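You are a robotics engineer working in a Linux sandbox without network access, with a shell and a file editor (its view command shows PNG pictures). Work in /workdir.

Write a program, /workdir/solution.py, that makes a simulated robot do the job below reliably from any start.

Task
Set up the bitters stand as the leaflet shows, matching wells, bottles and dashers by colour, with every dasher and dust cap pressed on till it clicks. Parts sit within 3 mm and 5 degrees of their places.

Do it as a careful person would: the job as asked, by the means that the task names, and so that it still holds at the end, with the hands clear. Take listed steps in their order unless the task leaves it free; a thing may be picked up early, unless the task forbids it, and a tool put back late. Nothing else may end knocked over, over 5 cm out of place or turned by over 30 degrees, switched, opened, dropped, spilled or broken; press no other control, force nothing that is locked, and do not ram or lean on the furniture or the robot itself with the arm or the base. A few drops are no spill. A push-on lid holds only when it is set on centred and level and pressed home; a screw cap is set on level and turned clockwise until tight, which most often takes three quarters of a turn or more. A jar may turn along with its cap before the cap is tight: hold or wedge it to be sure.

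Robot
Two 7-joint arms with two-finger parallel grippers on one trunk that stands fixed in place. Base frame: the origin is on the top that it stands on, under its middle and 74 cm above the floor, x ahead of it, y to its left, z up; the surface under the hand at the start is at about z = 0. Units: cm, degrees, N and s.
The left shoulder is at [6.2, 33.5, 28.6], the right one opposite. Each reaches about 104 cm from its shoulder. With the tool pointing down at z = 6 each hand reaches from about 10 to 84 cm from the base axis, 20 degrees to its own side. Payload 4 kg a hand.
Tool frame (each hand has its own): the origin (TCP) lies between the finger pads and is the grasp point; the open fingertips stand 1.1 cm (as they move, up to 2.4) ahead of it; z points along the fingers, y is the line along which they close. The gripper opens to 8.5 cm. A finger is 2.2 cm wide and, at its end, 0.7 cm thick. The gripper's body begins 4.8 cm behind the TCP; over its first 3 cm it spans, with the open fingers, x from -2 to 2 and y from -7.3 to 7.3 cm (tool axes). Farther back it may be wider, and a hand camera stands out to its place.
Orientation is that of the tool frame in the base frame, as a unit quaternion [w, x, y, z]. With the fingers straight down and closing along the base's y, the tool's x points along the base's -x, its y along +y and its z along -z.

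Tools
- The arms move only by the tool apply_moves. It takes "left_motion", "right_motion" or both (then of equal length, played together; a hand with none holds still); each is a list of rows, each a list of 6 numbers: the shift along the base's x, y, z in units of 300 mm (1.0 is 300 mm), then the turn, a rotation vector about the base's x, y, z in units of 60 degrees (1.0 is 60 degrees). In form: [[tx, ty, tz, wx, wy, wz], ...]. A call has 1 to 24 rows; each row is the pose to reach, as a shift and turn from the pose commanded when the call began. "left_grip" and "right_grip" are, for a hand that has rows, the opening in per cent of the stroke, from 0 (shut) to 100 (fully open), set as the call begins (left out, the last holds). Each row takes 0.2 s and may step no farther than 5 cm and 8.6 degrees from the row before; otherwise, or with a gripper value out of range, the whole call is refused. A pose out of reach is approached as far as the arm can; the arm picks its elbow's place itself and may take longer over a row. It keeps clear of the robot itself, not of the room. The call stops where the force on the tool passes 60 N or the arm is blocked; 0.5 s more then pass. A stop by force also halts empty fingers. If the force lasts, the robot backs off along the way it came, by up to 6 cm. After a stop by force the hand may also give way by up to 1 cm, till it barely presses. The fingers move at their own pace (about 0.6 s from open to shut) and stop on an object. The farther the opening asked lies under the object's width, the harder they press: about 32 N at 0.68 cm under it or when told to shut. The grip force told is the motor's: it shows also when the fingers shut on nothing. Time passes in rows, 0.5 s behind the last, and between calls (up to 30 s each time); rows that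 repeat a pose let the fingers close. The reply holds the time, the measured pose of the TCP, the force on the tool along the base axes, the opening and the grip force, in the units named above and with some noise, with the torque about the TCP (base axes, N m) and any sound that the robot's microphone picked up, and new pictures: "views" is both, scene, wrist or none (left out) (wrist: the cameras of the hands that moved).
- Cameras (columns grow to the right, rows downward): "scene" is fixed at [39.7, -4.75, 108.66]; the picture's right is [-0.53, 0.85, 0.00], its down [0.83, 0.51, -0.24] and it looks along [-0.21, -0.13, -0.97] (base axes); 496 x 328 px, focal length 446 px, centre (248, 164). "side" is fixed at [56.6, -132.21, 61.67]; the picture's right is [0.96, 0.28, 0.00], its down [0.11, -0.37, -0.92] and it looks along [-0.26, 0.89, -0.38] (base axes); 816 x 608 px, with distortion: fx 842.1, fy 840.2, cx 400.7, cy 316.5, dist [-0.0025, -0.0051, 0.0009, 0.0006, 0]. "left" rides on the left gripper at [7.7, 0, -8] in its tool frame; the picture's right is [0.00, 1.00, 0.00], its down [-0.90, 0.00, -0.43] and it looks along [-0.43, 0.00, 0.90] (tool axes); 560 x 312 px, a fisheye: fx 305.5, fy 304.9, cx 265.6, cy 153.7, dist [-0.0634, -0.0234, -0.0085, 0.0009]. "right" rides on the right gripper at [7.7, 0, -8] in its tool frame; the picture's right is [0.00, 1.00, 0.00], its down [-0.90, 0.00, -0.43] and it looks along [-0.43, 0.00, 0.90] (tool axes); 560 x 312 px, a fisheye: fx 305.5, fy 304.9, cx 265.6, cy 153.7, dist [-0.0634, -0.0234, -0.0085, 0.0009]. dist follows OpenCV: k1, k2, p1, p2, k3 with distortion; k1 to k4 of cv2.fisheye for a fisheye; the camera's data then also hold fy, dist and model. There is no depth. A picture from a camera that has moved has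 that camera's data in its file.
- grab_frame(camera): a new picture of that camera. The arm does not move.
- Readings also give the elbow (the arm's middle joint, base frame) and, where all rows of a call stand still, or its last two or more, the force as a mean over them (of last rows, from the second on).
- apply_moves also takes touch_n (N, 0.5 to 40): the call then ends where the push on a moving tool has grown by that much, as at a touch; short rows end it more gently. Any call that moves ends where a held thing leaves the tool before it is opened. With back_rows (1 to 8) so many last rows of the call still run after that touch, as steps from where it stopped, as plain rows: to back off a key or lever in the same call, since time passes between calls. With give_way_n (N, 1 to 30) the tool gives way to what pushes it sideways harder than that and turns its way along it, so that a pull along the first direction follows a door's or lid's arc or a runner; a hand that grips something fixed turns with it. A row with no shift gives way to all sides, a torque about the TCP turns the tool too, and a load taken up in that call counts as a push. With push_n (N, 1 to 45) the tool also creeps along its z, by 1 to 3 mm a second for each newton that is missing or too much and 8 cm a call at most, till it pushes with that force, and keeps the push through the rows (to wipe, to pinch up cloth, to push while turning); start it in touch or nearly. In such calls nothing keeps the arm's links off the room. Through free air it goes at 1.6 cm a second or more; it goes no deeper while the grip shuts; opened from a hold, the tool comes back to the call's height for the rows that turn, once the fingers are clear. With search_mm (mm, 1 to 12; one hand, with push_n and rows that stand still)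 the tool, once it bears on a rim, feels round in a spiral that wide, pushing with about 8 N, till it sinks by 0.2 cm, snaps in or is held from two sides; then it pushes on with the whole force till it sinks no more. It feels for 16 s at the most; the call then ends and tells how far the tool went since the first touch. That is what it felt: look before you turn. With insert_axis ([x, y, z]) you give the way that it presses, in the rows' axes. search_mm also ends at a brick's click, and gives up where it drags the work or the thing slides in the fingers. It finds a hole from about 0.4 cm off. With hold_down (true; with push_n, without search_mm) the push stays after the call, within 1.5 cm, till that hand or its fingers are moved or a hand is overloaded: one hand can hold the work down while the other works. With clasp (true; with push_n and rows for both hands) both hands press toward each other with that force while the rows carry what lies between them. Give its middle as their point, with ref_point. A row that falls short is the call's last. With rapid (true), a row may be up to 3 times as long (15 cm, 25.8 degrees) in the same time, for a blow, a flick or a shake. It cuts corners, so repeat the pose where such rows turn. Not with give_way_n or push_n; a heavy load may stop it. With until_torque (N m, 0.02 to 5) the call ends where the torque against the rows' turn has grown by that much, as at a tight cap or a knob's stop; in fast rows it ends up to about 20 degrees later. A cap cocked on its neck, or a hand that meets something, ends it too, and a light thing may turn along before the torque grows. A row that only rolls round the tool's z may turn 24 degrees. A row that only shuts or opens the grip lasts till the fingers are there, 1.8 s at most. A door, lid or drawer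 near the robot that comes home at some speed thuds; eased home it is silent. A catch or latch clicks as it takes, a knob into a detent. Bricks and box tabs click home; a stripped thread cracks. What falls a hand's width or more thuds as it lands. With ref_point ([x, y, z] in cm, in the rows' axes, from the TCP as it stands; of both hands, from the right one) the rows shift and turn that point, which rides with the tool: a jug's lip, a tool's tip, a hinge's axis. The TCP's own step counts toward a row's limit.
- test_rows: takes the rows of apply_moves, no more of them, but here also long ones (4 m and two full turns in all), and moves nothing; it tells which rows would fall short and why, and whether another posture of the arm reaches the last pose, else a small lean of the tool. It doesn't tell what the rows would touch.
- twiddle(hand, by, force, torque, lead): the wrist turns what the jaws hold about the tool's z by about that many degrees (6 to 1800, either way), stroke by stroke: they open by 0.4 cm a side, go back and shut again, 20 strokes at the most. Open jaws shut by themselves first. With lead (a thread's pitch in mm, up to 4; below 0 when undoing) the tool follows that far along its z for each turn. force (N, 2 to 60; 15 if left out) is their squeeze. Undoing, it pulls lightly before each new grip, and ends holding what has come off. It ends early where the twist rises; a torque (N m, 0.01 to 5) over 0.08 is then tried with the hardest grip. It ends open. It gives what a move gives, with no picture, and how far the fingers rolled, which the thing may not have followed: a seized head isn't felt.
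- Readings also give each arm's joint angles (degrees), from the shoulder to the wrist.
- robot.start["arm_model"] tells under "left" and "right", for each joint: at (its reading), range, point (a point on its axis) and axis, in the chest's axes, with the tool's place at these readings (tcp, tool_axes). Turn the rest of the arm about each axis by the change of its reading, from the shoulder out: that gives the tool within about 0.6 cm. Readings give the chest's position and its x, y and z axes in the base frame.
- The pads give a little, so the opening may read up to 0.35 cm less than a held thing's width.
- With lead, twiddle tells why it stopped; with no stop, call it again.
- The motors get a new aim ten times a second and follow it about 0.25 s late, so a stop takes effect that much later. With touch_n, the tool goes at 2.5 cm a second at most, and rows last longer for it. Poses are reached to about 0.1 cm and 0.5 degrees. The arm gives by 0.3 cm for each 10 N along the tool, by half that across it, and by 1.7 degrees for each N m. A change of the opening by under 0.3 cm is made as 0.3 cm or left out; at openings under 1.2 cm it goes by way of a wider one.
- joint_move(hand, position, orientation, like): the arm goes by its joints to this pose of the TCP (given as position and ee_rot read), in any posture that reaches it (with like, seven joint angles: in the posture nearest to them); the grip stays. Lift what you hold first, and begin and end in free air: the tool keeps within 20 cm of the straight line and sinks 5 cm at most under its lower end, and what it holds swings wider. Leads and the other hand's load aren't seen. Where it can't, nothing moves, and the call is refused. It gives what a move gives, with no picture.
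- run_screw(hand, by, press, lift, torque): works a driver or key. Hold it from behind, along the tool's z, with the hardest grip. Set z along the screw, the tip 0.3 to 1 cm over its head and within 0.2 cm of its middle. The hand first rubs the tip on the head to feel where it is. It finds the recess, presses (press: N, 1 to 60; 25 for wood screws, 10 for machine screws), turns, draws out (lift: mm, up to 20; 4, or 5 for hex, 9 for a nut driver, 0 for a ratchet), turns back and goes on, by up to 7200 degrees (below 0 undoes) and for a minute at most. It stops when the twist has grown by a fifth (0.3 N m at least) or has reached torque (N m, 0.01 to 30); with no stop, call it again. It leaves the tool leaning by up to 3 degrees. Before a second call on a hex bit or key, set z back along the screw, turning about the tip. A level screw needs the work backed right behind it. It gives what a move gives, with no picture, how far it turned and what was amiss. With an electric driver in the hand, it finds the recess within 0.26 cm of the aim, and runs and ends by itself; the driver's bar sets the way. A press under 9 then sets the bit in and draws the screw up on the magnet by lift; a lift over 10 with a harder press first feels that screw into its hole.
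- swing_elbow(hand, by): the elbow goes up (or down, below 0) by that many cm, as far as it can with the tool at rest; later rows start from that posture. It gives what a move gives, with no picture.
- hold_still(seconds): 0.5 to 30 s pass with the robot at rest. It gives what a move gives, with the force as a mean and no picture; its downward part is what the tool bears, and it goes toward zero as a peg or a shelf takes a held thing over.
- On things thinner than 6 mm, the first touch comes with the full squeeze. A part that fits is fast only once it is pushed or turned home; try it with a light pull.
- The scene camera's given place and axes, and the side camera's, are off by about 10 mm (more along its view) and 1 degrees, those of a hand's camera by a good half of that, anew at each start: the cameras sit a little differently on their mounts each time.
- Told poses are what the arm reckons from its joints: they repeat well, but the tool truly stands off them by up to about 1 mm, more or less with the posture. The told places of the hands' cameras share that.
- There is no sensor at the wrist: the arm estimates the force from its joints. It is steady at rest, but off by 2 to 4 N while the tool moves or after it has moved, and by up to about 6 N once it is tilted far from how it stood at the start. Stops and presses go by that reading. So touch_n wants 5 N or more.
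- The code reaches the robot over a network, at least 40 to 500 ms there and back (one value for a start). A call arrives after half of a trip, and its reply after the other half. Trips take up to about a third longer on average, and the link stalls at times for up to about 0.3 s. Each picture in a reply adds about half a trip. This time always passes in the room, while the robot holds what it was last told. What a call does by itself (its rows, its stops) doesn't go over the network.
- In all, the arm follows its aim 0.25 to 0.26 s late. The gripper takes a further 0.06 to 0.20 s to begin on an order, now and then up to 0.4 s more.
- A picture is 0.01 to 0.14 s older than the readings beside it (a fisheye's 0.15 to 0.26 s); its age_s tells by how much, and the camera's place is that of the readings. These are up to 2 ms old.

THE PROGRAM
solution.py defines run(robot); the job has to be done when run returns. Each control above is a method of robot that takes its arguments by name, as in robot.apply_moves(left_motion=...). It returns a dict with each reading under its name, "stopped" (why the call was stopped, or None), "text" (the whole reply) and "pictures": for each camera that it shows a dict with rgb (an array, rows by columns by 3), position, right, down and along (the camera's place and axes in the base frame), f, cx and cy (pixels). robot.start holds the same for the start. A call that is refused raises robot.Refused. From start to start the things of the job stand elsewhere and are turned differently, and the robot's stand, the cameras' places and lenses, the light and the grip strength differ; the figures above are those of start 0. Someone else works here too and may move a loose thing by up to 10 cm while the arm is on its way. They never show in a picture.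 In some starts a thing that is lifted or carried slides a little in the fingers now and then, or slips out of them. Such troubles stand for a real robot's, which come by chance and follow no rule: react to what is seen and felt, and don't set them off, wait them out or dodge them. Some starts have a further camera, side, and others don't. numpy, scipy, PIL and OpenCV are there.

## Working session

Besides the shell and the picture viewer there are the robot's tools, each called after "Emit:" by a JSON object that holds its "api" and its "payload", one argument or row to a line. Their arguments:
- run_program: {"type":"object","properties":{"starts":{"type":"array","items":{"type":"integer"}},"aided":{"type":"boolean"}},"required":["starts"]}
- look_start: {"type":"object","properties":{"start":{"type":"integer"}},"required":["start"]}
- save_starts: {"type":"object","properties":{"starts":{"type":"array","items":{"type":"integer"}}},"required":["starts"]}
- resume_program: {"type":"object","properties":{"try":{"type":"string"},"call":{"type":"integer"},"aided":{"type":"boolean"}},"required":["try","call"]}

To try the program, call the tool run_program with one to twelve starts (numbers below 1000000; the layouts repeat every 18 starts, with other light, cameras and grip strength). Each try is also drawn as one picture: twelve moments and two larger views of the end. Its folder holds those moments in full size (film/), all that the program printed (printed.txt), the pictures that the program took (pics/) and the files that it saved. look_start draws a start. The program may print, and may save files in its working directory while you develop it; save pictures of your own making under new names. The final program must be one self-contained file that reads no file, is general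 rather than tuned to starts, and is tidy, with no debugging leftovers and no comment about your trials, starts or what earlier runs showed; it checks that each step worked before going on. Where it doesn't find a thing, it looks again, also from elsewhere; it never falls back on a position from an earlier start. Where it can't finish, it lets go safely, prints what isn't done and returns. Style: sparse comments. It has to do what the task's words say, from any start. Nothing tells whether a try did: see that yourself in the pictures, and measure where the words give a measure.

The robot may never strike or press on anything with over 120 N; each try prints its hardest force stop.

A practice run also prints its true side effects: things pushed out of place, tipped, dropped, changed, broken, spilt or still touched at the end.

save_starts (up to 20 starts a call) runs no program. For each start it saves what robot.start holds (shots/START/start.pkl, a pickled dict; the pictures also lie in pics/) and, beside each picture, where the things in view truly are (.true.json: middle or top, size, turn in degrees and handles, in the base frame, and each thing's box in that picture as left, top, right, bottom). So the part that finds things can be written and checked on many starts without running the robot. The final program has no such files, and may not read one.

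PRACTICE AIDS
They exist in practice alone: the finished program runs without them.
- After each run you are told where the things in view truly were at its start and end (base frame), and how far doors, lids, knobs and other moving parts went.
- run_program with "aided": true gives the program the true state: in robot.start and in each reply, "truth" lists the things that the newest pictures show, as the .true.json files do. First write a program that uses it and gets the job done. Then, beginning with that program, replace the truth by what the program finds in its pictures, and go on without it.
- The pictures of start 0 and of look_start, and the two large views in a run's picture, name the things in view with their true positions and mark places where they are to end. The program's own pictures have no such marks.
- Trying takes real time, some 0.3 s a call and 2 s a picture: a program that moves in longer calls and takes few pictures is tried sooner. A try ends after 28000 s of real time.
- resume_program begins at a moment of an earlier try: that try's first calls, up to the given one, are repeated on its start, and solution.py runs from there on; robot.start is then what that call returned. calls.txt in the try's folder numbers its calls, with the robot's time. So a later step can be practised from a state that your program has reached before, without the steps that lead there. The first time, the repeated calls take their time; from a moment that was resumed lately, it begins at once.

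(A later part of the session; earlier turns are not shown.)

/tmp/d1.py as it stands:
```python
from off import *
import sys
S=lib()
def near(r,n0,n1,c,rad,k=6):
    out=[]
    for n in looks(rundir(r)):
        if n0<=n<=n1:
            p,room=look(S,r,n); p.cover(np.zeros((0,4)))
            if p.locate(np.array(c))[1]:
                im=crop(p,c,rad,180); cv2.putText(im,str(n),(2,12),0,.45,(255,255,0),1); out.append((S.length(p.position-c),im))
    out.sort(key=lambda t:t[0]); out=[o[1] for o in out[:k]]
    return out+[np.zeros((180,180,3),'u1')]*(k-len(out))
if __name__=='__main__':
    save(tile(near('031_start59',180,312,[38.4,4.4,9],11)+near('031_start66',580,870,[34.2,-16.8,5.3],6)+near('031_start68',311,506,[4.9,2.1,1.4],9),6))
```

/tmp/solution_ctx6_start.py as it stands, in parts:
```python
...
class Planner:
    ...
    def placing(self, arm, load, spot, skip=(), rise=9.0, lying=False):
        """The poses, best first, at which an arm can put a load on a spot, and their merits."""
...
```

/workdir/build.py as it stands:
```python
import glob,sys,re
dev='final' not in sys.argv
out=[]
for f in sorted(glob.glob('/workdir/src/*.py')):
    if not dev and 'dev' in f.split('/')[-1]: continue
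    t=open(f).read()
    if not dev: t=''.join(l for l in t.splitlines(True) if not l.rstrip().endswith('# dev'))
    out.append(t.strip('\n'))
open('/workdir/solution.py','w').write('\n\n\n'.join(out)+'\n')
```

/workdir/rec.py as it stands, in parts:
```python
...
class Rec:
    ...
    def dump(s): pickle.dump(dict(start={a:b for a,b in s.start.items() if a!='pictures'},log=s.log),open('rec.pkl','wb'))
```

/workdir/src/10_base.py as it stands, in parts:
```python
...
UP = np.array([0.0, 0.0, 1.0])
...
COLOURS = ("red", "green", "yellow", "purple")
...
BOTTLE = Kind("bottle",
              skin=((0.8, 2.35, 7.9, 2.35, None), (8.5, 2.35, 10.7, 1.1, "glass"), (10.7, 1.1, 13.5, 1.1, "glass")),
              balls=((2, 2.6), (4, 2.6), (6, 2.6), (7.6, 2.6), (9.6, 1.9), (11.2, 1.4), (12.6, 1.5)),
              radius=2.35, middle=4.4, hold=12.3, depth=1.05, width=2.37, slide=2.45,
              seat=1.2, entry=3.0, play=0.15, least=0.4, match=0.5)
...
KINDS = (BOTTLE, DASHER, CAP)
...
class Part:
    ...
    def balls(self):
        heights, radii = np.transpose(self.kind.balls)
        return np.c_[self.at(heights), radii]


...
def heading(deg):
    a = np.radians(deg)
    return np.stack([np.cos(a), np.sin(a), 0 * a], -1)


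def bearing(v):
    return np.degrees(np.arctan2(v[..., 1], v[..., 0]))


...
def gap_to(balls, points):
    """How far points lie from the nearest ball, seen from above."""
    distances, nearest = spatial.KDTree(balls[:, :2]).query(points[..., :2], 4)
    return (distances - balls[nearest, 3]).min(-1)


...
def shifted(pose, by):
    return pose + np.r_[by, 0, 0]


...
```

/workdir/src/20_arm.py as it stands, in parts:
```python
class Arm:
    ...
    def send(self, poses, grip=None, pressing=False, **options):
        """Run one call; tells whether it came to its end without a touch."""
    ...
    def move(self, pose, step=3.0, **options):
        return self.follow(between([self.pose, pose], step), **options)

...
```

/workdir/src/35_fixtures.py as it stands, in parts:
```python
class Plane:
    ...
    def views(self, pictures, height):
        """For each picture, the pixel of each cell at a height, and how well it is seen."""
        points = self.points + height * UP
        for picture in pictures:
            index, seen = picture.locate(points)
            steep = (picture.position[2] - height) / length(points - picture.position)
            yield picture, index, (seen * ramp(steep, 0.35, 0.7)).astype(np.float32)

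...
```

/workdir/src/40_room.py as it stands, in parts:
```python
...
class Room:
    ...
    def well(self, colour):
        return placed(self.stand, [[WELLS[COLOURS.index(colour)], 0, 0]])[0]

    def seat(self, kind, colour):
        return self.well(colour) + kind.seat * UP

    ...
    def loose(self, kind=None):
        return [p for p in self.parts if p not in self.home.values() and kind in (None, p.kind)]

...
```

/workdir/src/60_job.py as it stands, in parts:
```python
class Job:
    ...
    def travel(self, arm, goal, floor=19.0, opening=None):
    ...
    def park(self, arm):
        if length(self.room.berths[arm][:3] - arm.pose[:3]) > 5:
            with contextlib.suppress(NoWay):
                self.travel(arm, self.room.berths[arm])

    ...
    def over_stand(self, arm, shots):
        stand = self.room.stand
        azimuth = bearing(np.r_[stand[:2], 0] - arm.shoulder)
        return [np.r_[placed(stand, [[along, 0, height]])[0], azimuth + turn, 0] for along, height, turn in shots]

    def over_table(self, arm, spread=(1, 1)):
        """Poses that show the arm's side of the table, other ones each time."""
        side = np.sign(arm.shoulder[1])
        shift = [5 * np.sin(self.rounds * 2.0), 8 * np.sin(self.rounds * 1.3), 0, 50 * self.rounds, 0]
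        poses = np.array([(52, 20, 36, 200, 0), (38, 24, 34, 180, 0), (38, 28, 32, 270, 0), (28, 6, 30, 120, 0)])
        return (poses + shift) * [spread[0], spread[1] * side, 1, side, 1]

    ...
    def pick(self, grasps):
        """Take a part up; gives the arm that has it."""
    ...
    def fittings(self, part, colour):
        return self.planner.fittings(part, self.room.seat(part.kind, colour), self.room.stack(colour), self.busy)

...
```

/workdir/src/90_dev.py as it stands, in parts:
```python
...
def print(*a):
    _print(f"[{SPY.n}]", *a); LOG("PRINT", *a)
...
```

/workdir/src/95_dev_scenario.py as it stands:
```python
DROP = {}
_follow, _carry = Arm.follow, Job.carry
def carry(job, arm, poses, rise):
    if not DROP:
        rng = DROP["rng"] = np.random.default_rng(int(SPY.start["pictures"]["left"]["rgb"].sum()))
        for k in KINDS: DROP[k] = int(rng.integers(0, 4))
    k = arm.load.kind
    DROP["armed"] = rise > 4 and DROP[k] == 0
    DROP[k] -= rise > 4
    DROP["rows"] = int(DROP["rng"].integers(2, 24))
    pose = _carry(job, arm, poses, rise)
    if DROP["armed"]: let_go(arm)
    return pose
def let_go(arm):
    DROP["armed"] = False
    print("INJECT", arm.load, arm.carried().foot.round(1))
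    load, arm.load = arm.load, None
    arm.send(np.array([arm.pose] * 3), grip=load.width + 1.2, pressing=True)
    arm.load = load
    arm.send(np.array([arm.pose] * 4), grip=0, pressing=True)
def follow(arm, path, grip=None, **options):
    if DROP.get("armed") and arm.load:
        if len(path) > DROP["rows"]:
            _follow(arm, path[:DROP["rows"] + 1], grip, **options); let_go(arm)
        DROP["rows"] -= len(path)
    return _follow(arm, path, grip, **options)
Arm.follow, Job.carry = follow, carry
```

View /workdir/v/a.png

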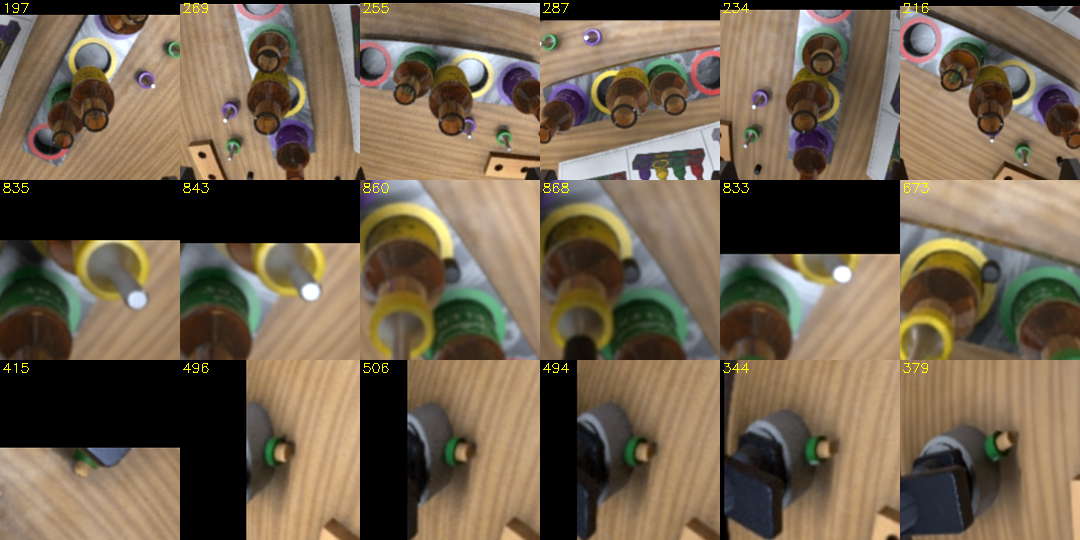

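```bash
cd /workdir
cat > scen/bottledrops.py <<'E'
def assemble(job):
    room = job.room
    rng = np.random.default_rng(int(SPY.start["pictures"]["left"]["rgb"].sum()))
    for part in room.loose(BOTTLE):
        colour = part.colour
        G = job.fittings(part, colour)
        if not G: continue
        try: arm = job.pick(G)
        except Trouble as t: print(t); continue
        pose = job.planner.placing(arm, arm.load, room.seat(BOTTLE, colour))[0][0]
        way = heading(bearing(part.foot - room.well(colour)) + rng.uniform(-30, 30))
        job.travel(arm, shifted(pose, 17 * UP + 8 * way), floor=0)
        d = rng.uniform(0.5, 4.5)
        arm.move(shifted(pose, 17 * UP + (d + 0.5) * way))
        others = np.vstack([p.balls() for p in room.parts])
        low = gap_to(others, (room.well(colour) + d * way)[None])[0] > 2.8
        if low: arm.move(shifted(arm.pose, -rng.uniform(8.5, 10.5) * UP), 1.5)
        arm.load = None
        arm.send(np.array([shifted(arm.pose, -k * 0.25 * way) for k in (1, 2, 3, 4, 4)]), grip=4.5, pressing=True)
        arm.move(shifted(arm.pose, 8 * UP))
        r = job.eyes.robot.grab_frame(camera="scene")
        T = [t for t in r["truth"] if t["name"] == colour + " bitters bottle"]
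        c = np.array(T[0]["centre"]) if T else np.zeros(3)
        rel = (c - room.well(colour)) @ np.array([heading(room.stand[2]), heading(room.stand[2] + 90), UP]).T
        print(colour, "d %.1f" % d, "low" if low else "high", rel.round(1), T and T[0].get("tilt"))
        room.parts.append(Part(BOTTLE, colour, c - 6.75 * UP))
    pictures = []
    for _ in range(2):
        job.rounds += 1
        for arm in sorted(job.arms, key=lambda arm: arm is not job.busy):
            pictures += job.views(arm, [*job.over_table(arm), *job.over_stand(arm, [(0, 27, 90 + 70 * job.rounds)])])
    for a in job.arms: job.park(a)
    T = job.eyes.robot.grab_frame(camera="scene")["truth"]
    pickle.dump((T, len(pictures)), open("truth.pkl", "wb"))
    room.home = {(k, c): None for k in KINDS for c in COLOURS}; room.pressed = set(room.home)
Job.assemble = assemble
E
cp scen/bottledrops.py src/95_dev_scenario.py; python3 build.py
```

```text
(no output)
```

Emit:
{"api": "run_program", "payload": {
  "starts": [55,56,57,59,62,66,67,68],
  "aided": true
}}

```text
start 55: the program ran to its end; ended at 449 s after 257 calls; force stops 0; side effects: none; picture: runs/032_start55/film.png
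truly, at the start (base frame, cm): bitters stand middle [36.3, 3.6, 2.1], turned -88.0 degrees; red bitters bottle middle [15.3, 9.8, 6.8], turned 122.0 degrees; green bitters bottle middle [26.4, 32.5, 6.8], turned 2.0 degrees; yellow bitters bottle middle [16.5, 18.6, 6.8], turned -1.0 degrees; purple bitters bottle middle [27.5, 23.7, 6.8], turned -34.0 degrees; red dasher middle [26.5, -16.2, 3.0], turned 30.0 degrees; dust cap middle [44.2, -22.0, 1.1], turned 70.0 degrees; green dasher middle [28.4, -9.3, 3.0], turned -94.0 degrees; dust cap middle [28.2, -35.9, 1.1], turned 5.0 degrees; yellow dasher middle [8.1, -20.8, 3.0], turned 32.0 degrees; dust cap middle [49.3, -17.9, 1.1], turned -148.0 degrees; purple dasher middle [17.0, -7.6, 3.6], turned 92.0 degrees; dust cap middle [40.7, -18.6, 1.1], turned 34.0 degrees; leaflet middle [58.2, 14.4, 13.3], turned -83.0 degrees; nozzle middle [36.3, -48.6, 2.5], turned 172.0 degrees; nozzle rest middle [36.3, -49.5, 0.7], turned -90.0 degrees
truly, at the end (base frame, cm): bitters stand middle [36.3, 3.6, 2.1], turned -88.0 degrees; red bitters bottle middle [23.2, 11.9, 2.4], turned 90.0 degrees; green bitters bottle middle [35.2, 10.2, 11.0], turned 2.0 degrees; yellow bitters bottle middle [48.6, 0.2, 2.4], turned -173.0 degrees; purple bitters bottle middle [26.5, -21.2, 2.3], turned 36.0 degrees; red dasher middle [20.9, -21.9, 1.4], turned -21.0 degrees; dust cap middle [44.2, -22.0, 1.1], turned 70.0 degrees; green dasher middle [28.4, -9.3, 3.0], turned -94.0 degrees; dust cap middle [28.2, -35.9, 1.1], turned 5.0 degrees; yellow dasher middle [8.1, -20.8, 3.0], turned 32.0 degrees; dust cap middle [49.3, -17.9, 1.1], turned -148.0 degrees; purple dasher middle [17.0, -7.6, 3.6], turned 92.0 degrees;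 dust cap middle [40.8, -17.3, 0.6], turned 25.0 degrees
[126] red d 3.7 low [  2.3 -12.8   2.4] 90
[143] green d 2.5 low [-3.  -0.8 11. ] 0
[165] yellow d 1.8 low [ 0.1 12.2  2.4] 90
[183] purple d 1.4 low [ 13.3 -10.7   2.3] 90
[257] end: home 12, sim 448s real 451s cpu 38s

start 56: the program ran to its end; ended at 408 s after 239 calls; force stops 0; side effects: none; picture: runs/032_start56/film.png
truly, at the start (base frame, cm): bitters stand middle [39.9, -2.1, 2.1], turned 90.0 degrees; red bitters bottle middle [28.3, 5.6, 6.8], turned 19.0 degrees; green bitters bottle middle [36.5, 23.6, 6.8], turned -39.0 degrees; yellow bitters bottle middle [14.8, 20.4, 6.8], turned 63.0 degrees; purple bitters bottle middle [24.5, 15.8, 6.8], turned 35.0 degrees; red dasher middle [8.7, -20.8, 3.0], turned 108.0 degrees; dust cap middle [27.3, -16.0, 1.1], turned 77.0 degrees; green dasher middle [25.3, -7.5, 3.0], turned 15.0 degrees; dust cap middle [42.8, -31.2, 1.1], turned 54.0 degrees; yellow dasher middle [15.6, -32.7, 3.0], turned -167.0 degrees; dust cap middle [41.0, -20.5, 1.1], turned 104.0 degrees; purple dasher middle [16.2, -13.3, 3.0], turned 33.0 degrees; dust cap middle [33.3, -29.2, 1.1], turned -86.0 degrees; leaflet middle [58.6, -5.5, 13.3], turned -85.0 degrees; drying block middle [22.3, -27.0, 1.0], turned -90.0 degrees; blue button middle [27.6, -54.0, 0.9], turned -90.0 degrees
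truly, at the end (base frame, cm): bitters stand middle [39.9, -2.1, 2.1], turned 90.0 degrees; red bitters bottle middle [28.7, -25.1, 2.4], turned 18.0 degrees; green bitters bottle middle [40.5, -1.0, 11.0], turned -42.0 degrees; yellow bitters bottle middle [14.8, 20.4, 6.8], turned 63.0 degrees; purple bitters bottle middle [44.6, 9.8, 6.9], turned 70.0 degrees; red dasher middle [8.7, -20.8, 3.0], turned 108.0 degrees; dust cap middle [27.3, -16.0, 1.1], turned 77.0 degrees; green dasher middle [25.3, -7.5, 3.0], turned 15.0 degrees; dust cap middle [42.8, -31.2, 1.1], turned 54.0 degrees; yellow dasher middle [15.6, -32.7, 3.0], turned -167.0 degrees; dust cap middle [41.0, -20.5, 1.1], turned 104.0 degrees; purple dasher middle [16.2, -13.3, 3.0], turned 33.0 degrees; dust cap middle [30.1, -31.1, 0.6], turned -47.0 degrees
[134] red d 1.1 low [-11.9  11.    2.4] 90
[152] green d 4.4 low [ 4.8 -0.6 11. ] 0
[169] purple d 0.7 low [ 0.9 -4.6  6.9] 79
[239] end: home 12, sim 407s real 442s cpu 40s

start 57: the program ran to its end; ended at 499 s after 258 calls; force stops 0; side effects: none; picture: runs/032_start57/film.png
truly, at the start (base frame, cm): bitters stand middle [32.0, -3.2, 2.1], turned -88.0 degrees; red bitters bottle middle [12.8, 13.1, 6.8], turned 125.0 degrees; green bitters bottle middle [26.7, 33.0, 6.8], turned 97.0 degrees; yellow bitters bottle middle [8.5, 24.3, 6.8], turned -171.0 degrees; purple bitters bottle middle [39.3, 19.9, 6.8], turned -46.0 degrees; red dasher middle [29.1, -22.8, 3.0], turned -155.0 degrees; dust cap middle [41.7, -18.9, 1.1], turned 123.0 degrees; green dasher middle [21.3, -9.8, 3.0], turned 75.0 degrees; dust cap middle [39.3, -36.8, 1.1], turned -154.0 degrees; yellow dasher middle [30.4,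 -34.9, 1.3], turned -91.0 degrees; dust cap middle [51.2, -22.6, 1.1], turned -123.0 degrees; purple dasher middle [16.1, -18.4, 3.0], turned 147.0 degrees; dust cap middle [37.4, -27.3, 1.1], turned -175.0 degrees; leaflet middle [58.5, 3.0, 13.3], turned -95.0 degrees; nozzle middle [36.3, -58.6, 2.5], turned 172.0 degrees; nozzle rest middle [36.3, -59.5, 0.7], turned -90.0 degrees
truly, at the end (base frame, cm): bitters stand middle [32.0, -3.2, 2.1], turned -88.0 degrees; red bitters bottle middle [40.6, 7.3, 4.0], turned 74.0 degrees; green bitters bottle middle [30.4, 3.7, 11.0], turned 101.0 degrees; yellow bitters bottle middle [31.8, -2.9, 11.0], turned -167.0 degrees; purple bitters bottle middle [32.7, -11.1, 11.0], turned -44.0 degrees; red dasher middle [29.1, -22.8, 3.0], turned -155.0 degrees; dust cap middle [41.7, -18.9, 1.1], turned 123.0 degrees; green dasher middle [21.3, -9.8, 3.0], turned 75.0 degrees; dust cap middle [39.3, -36.8, 1.1], turned -154.0 degrees; yellow dasher middle [30.4, -34.9, 1.3], turned -91.0 degrees; dust cap middle [51.2, -22.6, 1.1], turned -123.0 degrees; purple dasher middle [16.1, -18.4, 3.0], turned 147.0 degrees; dust cap middle [37.4, -27.3, 1.1], turned -175.0 degrees
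[133] red d 1.1 low [1.  9.1 4. ] 117
[150] green d 3.1 low [-3.2 -1.3 11. ] 0
[169] yellow d 3.5 low [-4.  -0.2 11. ] 0
[187] purple d 2.6 low [-3.1  0.4 11. ] 0
[258] end: home 12, sim 498s real 464s cpu 37s

start 59: the program ran to its end; ended at 384 s after 256 calls; force stops 0; side effects: none; picture: runs/032_start59/film.png
truly, at the start (base frame, cm): bitters stand middle [39.4, 5.3, 2.1], turned -88.0 degrees; red bitters bottle middle [15.6, 29.6, 6.8], turned -131.0 degrees; green bitters bottle middle [32.8, 44.6, 6.8], turned -107.0 degrees; yellow bitters bottle middle [24.2, 38.2, 6.8], turned -70.0 degrees; purple bitters bottle middle [27.2, 16.2, 6.8], turned 5.0 degrees; red dasher middle [12.4, -10.7, 3.0], turned 161.0 degrees; dust cap middle [40.9, -22.3, 1.1], turned 98.0 degrees; green dasher middle [29.2, -7.1, 3.0], turned 142.0 degrees; dust cap middle [30.1, -15.6, 1.1], turned 93.0 degrees; yellow dasher middle [13.4, -21.2, 3.0], turned -20.0 degrees; dust cap middle [35.9, -21.6, 1.1], turned -171.0 degrees; purple dasher middle [30.6, -0.1, 3.0], turned -82.0 degrees; dust cap middle [48.1, -20.5, 1.1], turned 171.0 degrees; leaflet middle [59.3, 8.4, 13.3], turned -85.0 degrees; drying block middle [22.3, -17.0, 1.0], turned -90.0 degrees; nozzle middle [36.3, -48.6, 2.5], turned 172.0 degrees
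truly, at the end (base frame, cm): bitters stand middle [39.4, 5.3, 2.1], turned -88.0 degrees; red bitters bottle middle [46.8, 17.7, 2.4], turned 5.0 degrees; green bitters bottle middle [41.6, 1.8, 6.5], turned 168.0 degrees; yellow bitters bottle middle [36.5, 4.4, 11.0], turned -53.0 degrees; purple bitters bottle middle [33.2, -9.7, 2.4], turned -4.0 degrees; red dasher middle [12.4, -10.7, 3.0], turned 161.0 degrees; dust cap middle [40.9, -22.3, 1.1], turned 98.0 degrees; green dasher middle [29.8, -16.2, 1.4], turned 151.0 degrees; dust cap middle [33.9, -16.6, 0.6], turned 70.0 degrees; yellow dasher middle [13.4, -21.2, 3.0], turned -20.0 degrees; dust cap middle [35.9, -21.6, 1.1], turned -171.0 degrees; purple dasher middle [30.6, -0.1, 3.0], turned -82.0 degrees; dust cap middle [48.1, -20.5, 1.1], turned 171.0 degrees
[132] red d 1.0 low [-1.1  7.9  2.4] 90
[150] green d 2.8 low [7.2 2.3 6.5] 90
[168] yellow d 3.8 low [-3.  -2.9 11. ] 0
[186] purple d 4.3 high [ 3.6 -6.6  2.4] 90
[256] end: home 12, sim 384s real 434s cpu 40s

start 62: the program ran to its end; ended at 390 s after 255 calls; force stops 0; side effects: none; picture: runs/032_start62/film.png
truly, at the start (base frame, cm): bitters stand middle [36.4, -9.4, 2.1], turned -102.0 degrees; red bitters bottle middle [18.0, 12.1, 6.8], turned 101.0 degrees; green bitters bottle middle [33.4, 29.5, 6.8], turned -2.0 degrees; yellow bitters bottle middle [18.2, 35.0, 6.8], turned -16.0 degrees; purple bitters bottle middle [34.4, 17.0, 6.8], turned 136.0 degrees; red dasher middle [18.4, -26.3, 3.0], turned -15.0 degrees; dust cap middle [36.5, -27.6, 1.1], turned -44.0 degrees; green dasher middle [25.0, -3.9, 3.0], turned 141.0 degrees; dust cap middle [37.8, -38.3, 1.1], turned -34.0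 degrees; yellow dasher middle [28.3, -46.4, 1.3], turned -163.0 degrees; dust cap middle [42.0, -28.9, 1.1], turned 108.0 degrees; purple dasher middle [22.5, -15.0, 3.0], turned 16.0 degrees; dust cap middle [45.3, -32.9, 1.1], turned -133.0 degrees; leaflet middle [61.3, -7.9, 13.3], turned -92.0 degrees; nozzle middle [36.3, -58.6, 2.5], turned 172.0 degrees; blue button middle [27.6, -54.0, 0.9], turned -90.0 degrees
truly, at the end (base frame, cm): bitters stand middle [36.4, -9.4, 2.1], turned -102.0 degrees; red bitters bottle middle [37.3, 3.6, 11.0], turned 99.0 degrees; green bitters bottle middle [36.2, -1.8, 11.0], turned 0.0 degrees; yellow bitters bottle middle [35.9, -10.7, 11.0], turned 15.0 degrees; purple bitters bottle middle [33.9, -15.5, 11.0], turned 138.0 degrees; red dasher middle [18.4, -26.3, 3.0], turned -15.0 degrees; dust cap middle [36.5, -27.6, 1.1], turned -44.0 degrees; green dasher middle [25.0, -3.9, 3.0], turned 141.0 degrees; dust cap middle [37.8, -38.3, 1.1], turned -34.0 degrees; yellow dasher middle [28.3, -46.4, 1.3], turned -163.0 degrees; dust cap middle [42.0, -28.9, 1.1], turned 108.0 degrees; purple dasher middle [22.5, -15.0, 3.0], turned 16.0 degrees; dust cap middle [45.3, -32.9, 1.1], turned -133.0 degrees
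[132] red d 2.6 low [-1.8 -1.9 11. ] 0
[150] green d 3.8 low [-3.7 -1.8 11. ] 0
[168] yellow d 1.7 low [-2.3 -0.2 11. ] 0
[186] purple d 4.2 low [-4.6 -1.1 11. ] 0
[255] end: home 12, sim 389s real 428s cpu 38s

start 66: the program ran to its end; ended at 414 s after 262 calls; force stops 0; side effects: none; picture: runs/032_start66/film.png
truly, at the start (base frame, cm): bitters stand middle [36.0, -15.6, 2.1], turned -84.0 degrees; red bitters bottle middle [11.8, 5.8, 6.8], turned -86.0 degrees; green bitters bottle middle [39.8, 22.5, 6.8], turned -61.0 degrees; yellow bitters bottle middle [12.2, 18.0, 6.8], turned 106.0 degrees; purple bitters bottle middle [26.1, 5.0, 6.8], turned 4.0 degrees; red dasher middle [26.3, -32.8, 1.4], turned -92.0 degrees; dust cap middle [32.9, -41.8, 1.1], turned 75.0 degrees; green dasher middle [28.1, -21.2, 1.4], turned -60.0 degrees; dust cap middle [38.8, -39.8, 1.1], turned 58.0 degrees; yellow dasher middle [28.7, -37.6, 3.0], turned 50.0 degrees; dust cap middle [46.2, -44.7, 1.1], turned -178.0 degrees; purple dasher middle [18.6, -29.4, 3.6], turned 85.0 degrees; dust cap middle [27.3, -49.2, 1.1], turned -24.0 degrees; nozzle middle [36.3, -68.6, 2.5], turned 172.0 degrees; nozzle rest middle [36.3, -69.5, 0.7], turned -90.0 degrees; blue button middle [27.6, -64.0, 0.9], turned -90.0 degrees
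truly, at the end (base frame, cm): bitters stand middle [36.0, -15.6, 2.1], turned -84.0 degrees; red bitters bottle middle [41.6, -4.9, 5.2], turned -104.0 degrees; green bitters bottle middle [36.9, -17.5, 6.5], turned 7.0 degrees; yellow bitters bottle middle [25.3, -24.9, 2.8], turned 109.0 degrees; purple bitters bottle middle [24.3, -32.6, 2.8], turned -76.0 degrees; red dasher middle [25.5, -36.7, 1.2], turned -157.0 degrees; dust cap middle [32.9, -41.8, 1.1], turned 75.0 degrees; green dasher middle [30.3, -16.3, 1.4], turned 170.0 degrees; dust cap middle [38.8, -39.8, 1.1], turned 58.0 degrees; yellow dasher middle [33.2, -40.0, 1.4], turned 63.0 degrees; dust cap middle [46.2, -44.7, 1.1], turned -178.0 degrees; purple dasher middle [18.0, -29.5, 3.6], turned 88.0 degrees; dust cap middle [27.3, -49.2, 1.1], turned -24.0 degrees
[128] red d 0.8 low [1.2 6.6 5.2] 117
[145] green d 1.0 low [5.7 0.5 6.5] 90
[168] yellow d 0.9 high [  4.5 -11.7   2.8] 86
[187] purple d 3.1 low [  4.6 -13.6   2.8] 85
[262] end: home 12, sim 414s real 446s cpu 39s

start 67: the program ran to its end; ended at 515 s after 261 calls; force stops 0; side effects: none; picture: runs/032_start67/film.png
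truly, at the start (base frame, cm): bitters stand middle [41.0, 3.8, 2.1], turned -92.0 degrees; red bitters bottle middle [24.7, 28.2, 6.8], turned -90.0 degrees; green bitters bottle middle [30.2, 38.0, 6.8], turned -137.0 degrees; yellow bitters bottle middle [15.3, 28.1, 6.8], turned 150.0 degrees; purple bitters bottle middle [29.3, 15.7, 6.8], turned -171.0 degrees; red dasher middle [10.6, -10.9, 3.6], turned 92.0 degrees; dust cap middle [32.7, -20.4, 1.1], turned 89.0 degrees; green dasher middle [10.2, 0.7, 3.6], turned 92.0 degrees; dust cap middle [21.7, -17.2, 1.1], turned 126.0 degrees; yellow dasher middle [23.1, -34.7, 3.0], turned 146.0 degrees; dust cap middle [36.7, -21.4, 1.1], turned 55.0 degrees; purple dasher middle [20.5, -9.7, 3.0], turned -82.0 degrees; dust cap middle [39.4, -16.8, 1.1], turned -12.0 degrees; nozzle middle [36.3, -48.6, 2.5], turned 172.0 degrees; leaflet middle [60.7, 2.8, 13.3], turned -93.0 degrees; nozzle rest middle [36.3, -49.5, 0.7], turned -90.0 degrees
truly, at the end (base frame, cm): bitters stand middle [41.0, 3.8, 2.1], turned -92.0 degrees; red bitters bottle middle [38.3, 16.6, 11.0], turned -90.0 degrees; green bitters bottle middle [40.7, 1.9, 6.5], turned 167.0 degrees; yellow bitters bottle middle [29.2, 5.6, 2.4], turned 87.0 degrees; purple bitters bottle middle [44.6, -21.5, 2.4], turned -40.0 degrees; red dasher middle [10.6, -10.9, 3.6], turned 92.0 degrees; dust cap middle [32.7, -20.4, 1.1], turned 89.0 degrees; green dasher middle [10.2, 0.7, 3.6], turned 92.0 degrees; dust cap middle [21.7, -17.2, 1.1], turned 126.0 degrees; yellow dasher middle [23.1, -34.7, 3.0], turned 146.0 degrees; dust cap middle [42.4, -25.5, 0.6], turned 33.0 degrees; purple dasher middle [20.5, -9.7, 3.0], turned -82.0 degrees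; dust cap middle [47.2, -9.9, 0.7], turned 148.0 degrees
[132] red d 2.9 low [-1.7 -3.3 11. ] 0
[150] green d 0.9 low [ 5.7 -0.3  6.5] 90
[169] yellow d 2.8 high [ -5.1 -11.9   2.4] 90
[187] purple d 1.9 low [13.9  4.6  2.4] 90
[261] end: home 12, sim 514s real 484s cpu 39s

start 68: the program ran to its end; ended at 387 s after 238 calls; force stops 0; side effects: none; picture: runs/032_start68/film.png
truly, at the start (base frame, cm): bitters stand middle [32.0, 11.8, 2.1], turned 89.0 degrees; red bitters bottle middle [2.7, 18.4, 6.8], turned 31.0 degrees; green bitters bottle middle [31.9, 39.0, 6.8], turned -139.0 degrees; yellow bitters bottle middle [23.2, 41.7, 6.8], turned -53.0 degrees; purple bitters bottle middle [12.8, 23.0, 6.8], turned 135.0 degrees; red dasher middle [15.1, -15.3, 3.6], turned 84.0 degrees; dust cap middle [35.6, -20.4, 1.1], turned 148.0 degrees; green dasher middle [9.7, 5.4, 3.0], turned 82.0 degrees; dust cap middle [26.4, -12.7, 1.1], turned -126.0 degrees; yellow dasher middle [16.5, -29.4, 1.3], turned 173.0 degrees; dust cap middle [24.4, -3.5, 1.1], turned 68.0 degrees; purple dasher middle [15.7, -9.6, 3.6], turned 84.0 degrees; dust cap middle [35.9, -11.4, 1.1], turned 168.0 degrees; leaflet middle [49.1, 15.7, 13.3], turned -85.0 degrees; drying block middle [15.4, -12.4, 1.0], turned -96.0 degrees; nozzle middle [31.3, -43.6, 2.5], turned 172.0 degrees
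truly, at the end (base frame, cm): bitters stand middle [32.0, 11.8, 2.1], turned 89.0 degrees; red bitters bottle middle [38.3, 1.8, 2.3], turned -178.0 degrees; green bitters bottle middle [29.4, 3.4, 6.5], turned 159.0 degrees; yellow bitters bottle middle [31.7, 20.1, 11.0], turned -56.0 degrees; purple bitters bottle middle [12.8, 23.0, 6.8], turned 135.0 degrees; red dasher middle [15.1, -15.3, 3.6], turned 84.0 degrees; dust cap middle [35.6, -20.4, 1.1], turned 148.0 degrees; green dasher middle [9.7, 5.4, 3.0], turned 82.0 degrees; dust cap middle [26.4, -12.7, 1.1], turned -126.0 degrees; yellow dasher middle [16.5, -29.4, 1.3], turned 173.0 degrees; dust cap middle [24.4, -3.5, 1.1], turned 68.0 degrees; purple dasher middle [15.7, -9.6, 3.6], turned 84.0 degrees; dust cap middle [35.9, -11.4, 1.1], turned 168.0 degrees
[131] red d 0.6 low [ 1.2 -6.4  2.3] 90
[148] green d 1.4 low [-4.8  2.5  6.5] 89
[165] yellow d 4.1 low [ 4.6  0.4 11. ] 0
[238] end: home 12, sim 386s real 403s cpu 36s
```

```bash
cd /workdir && ls src scen && wc -l src/* && cat build.py
```

```text
scen:
bottledrops.py
drops.py
flip.py

src:
10_base.py
20_arm.py
30_picture.py
35_fixtures.py
37_parts.py
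40_room.py
45_routes.py
50_plans.py
55_eyes.py
60_job.py
90_dev.py
95_dev_scenario.py
  212 src/10_base.py
  187 src/20_arm.py
  108 src/30_picture.py
  190 src/35_fixtures.py
  187 src/37_parts.py
  154 src/40_room.py
   86 src/45_routes.py
  144 src/50_plans.py
  125 src/55_eyes.py
  367 src/60_job.py
   67 src/90_dev.py
   36 src/95_dev_scenario.py
 1863 total
import glob,sys,re
dev='final' not in sys.argv
out=[]
for f in sorted(glob.glob('/workdir/src/*.py')):
    if not dev and 'dev' in f.split('/')[-1]: continue
    t=open(f).read()
    if not dev: t=''.join(l for l in t.splitlines(True) if not l.rstrip().endswith('# dev'))
    out.append(t.strip('\n'))
open('/workdir/solution.py','w').write('\n\n\n'.join(out)+'\n')
```

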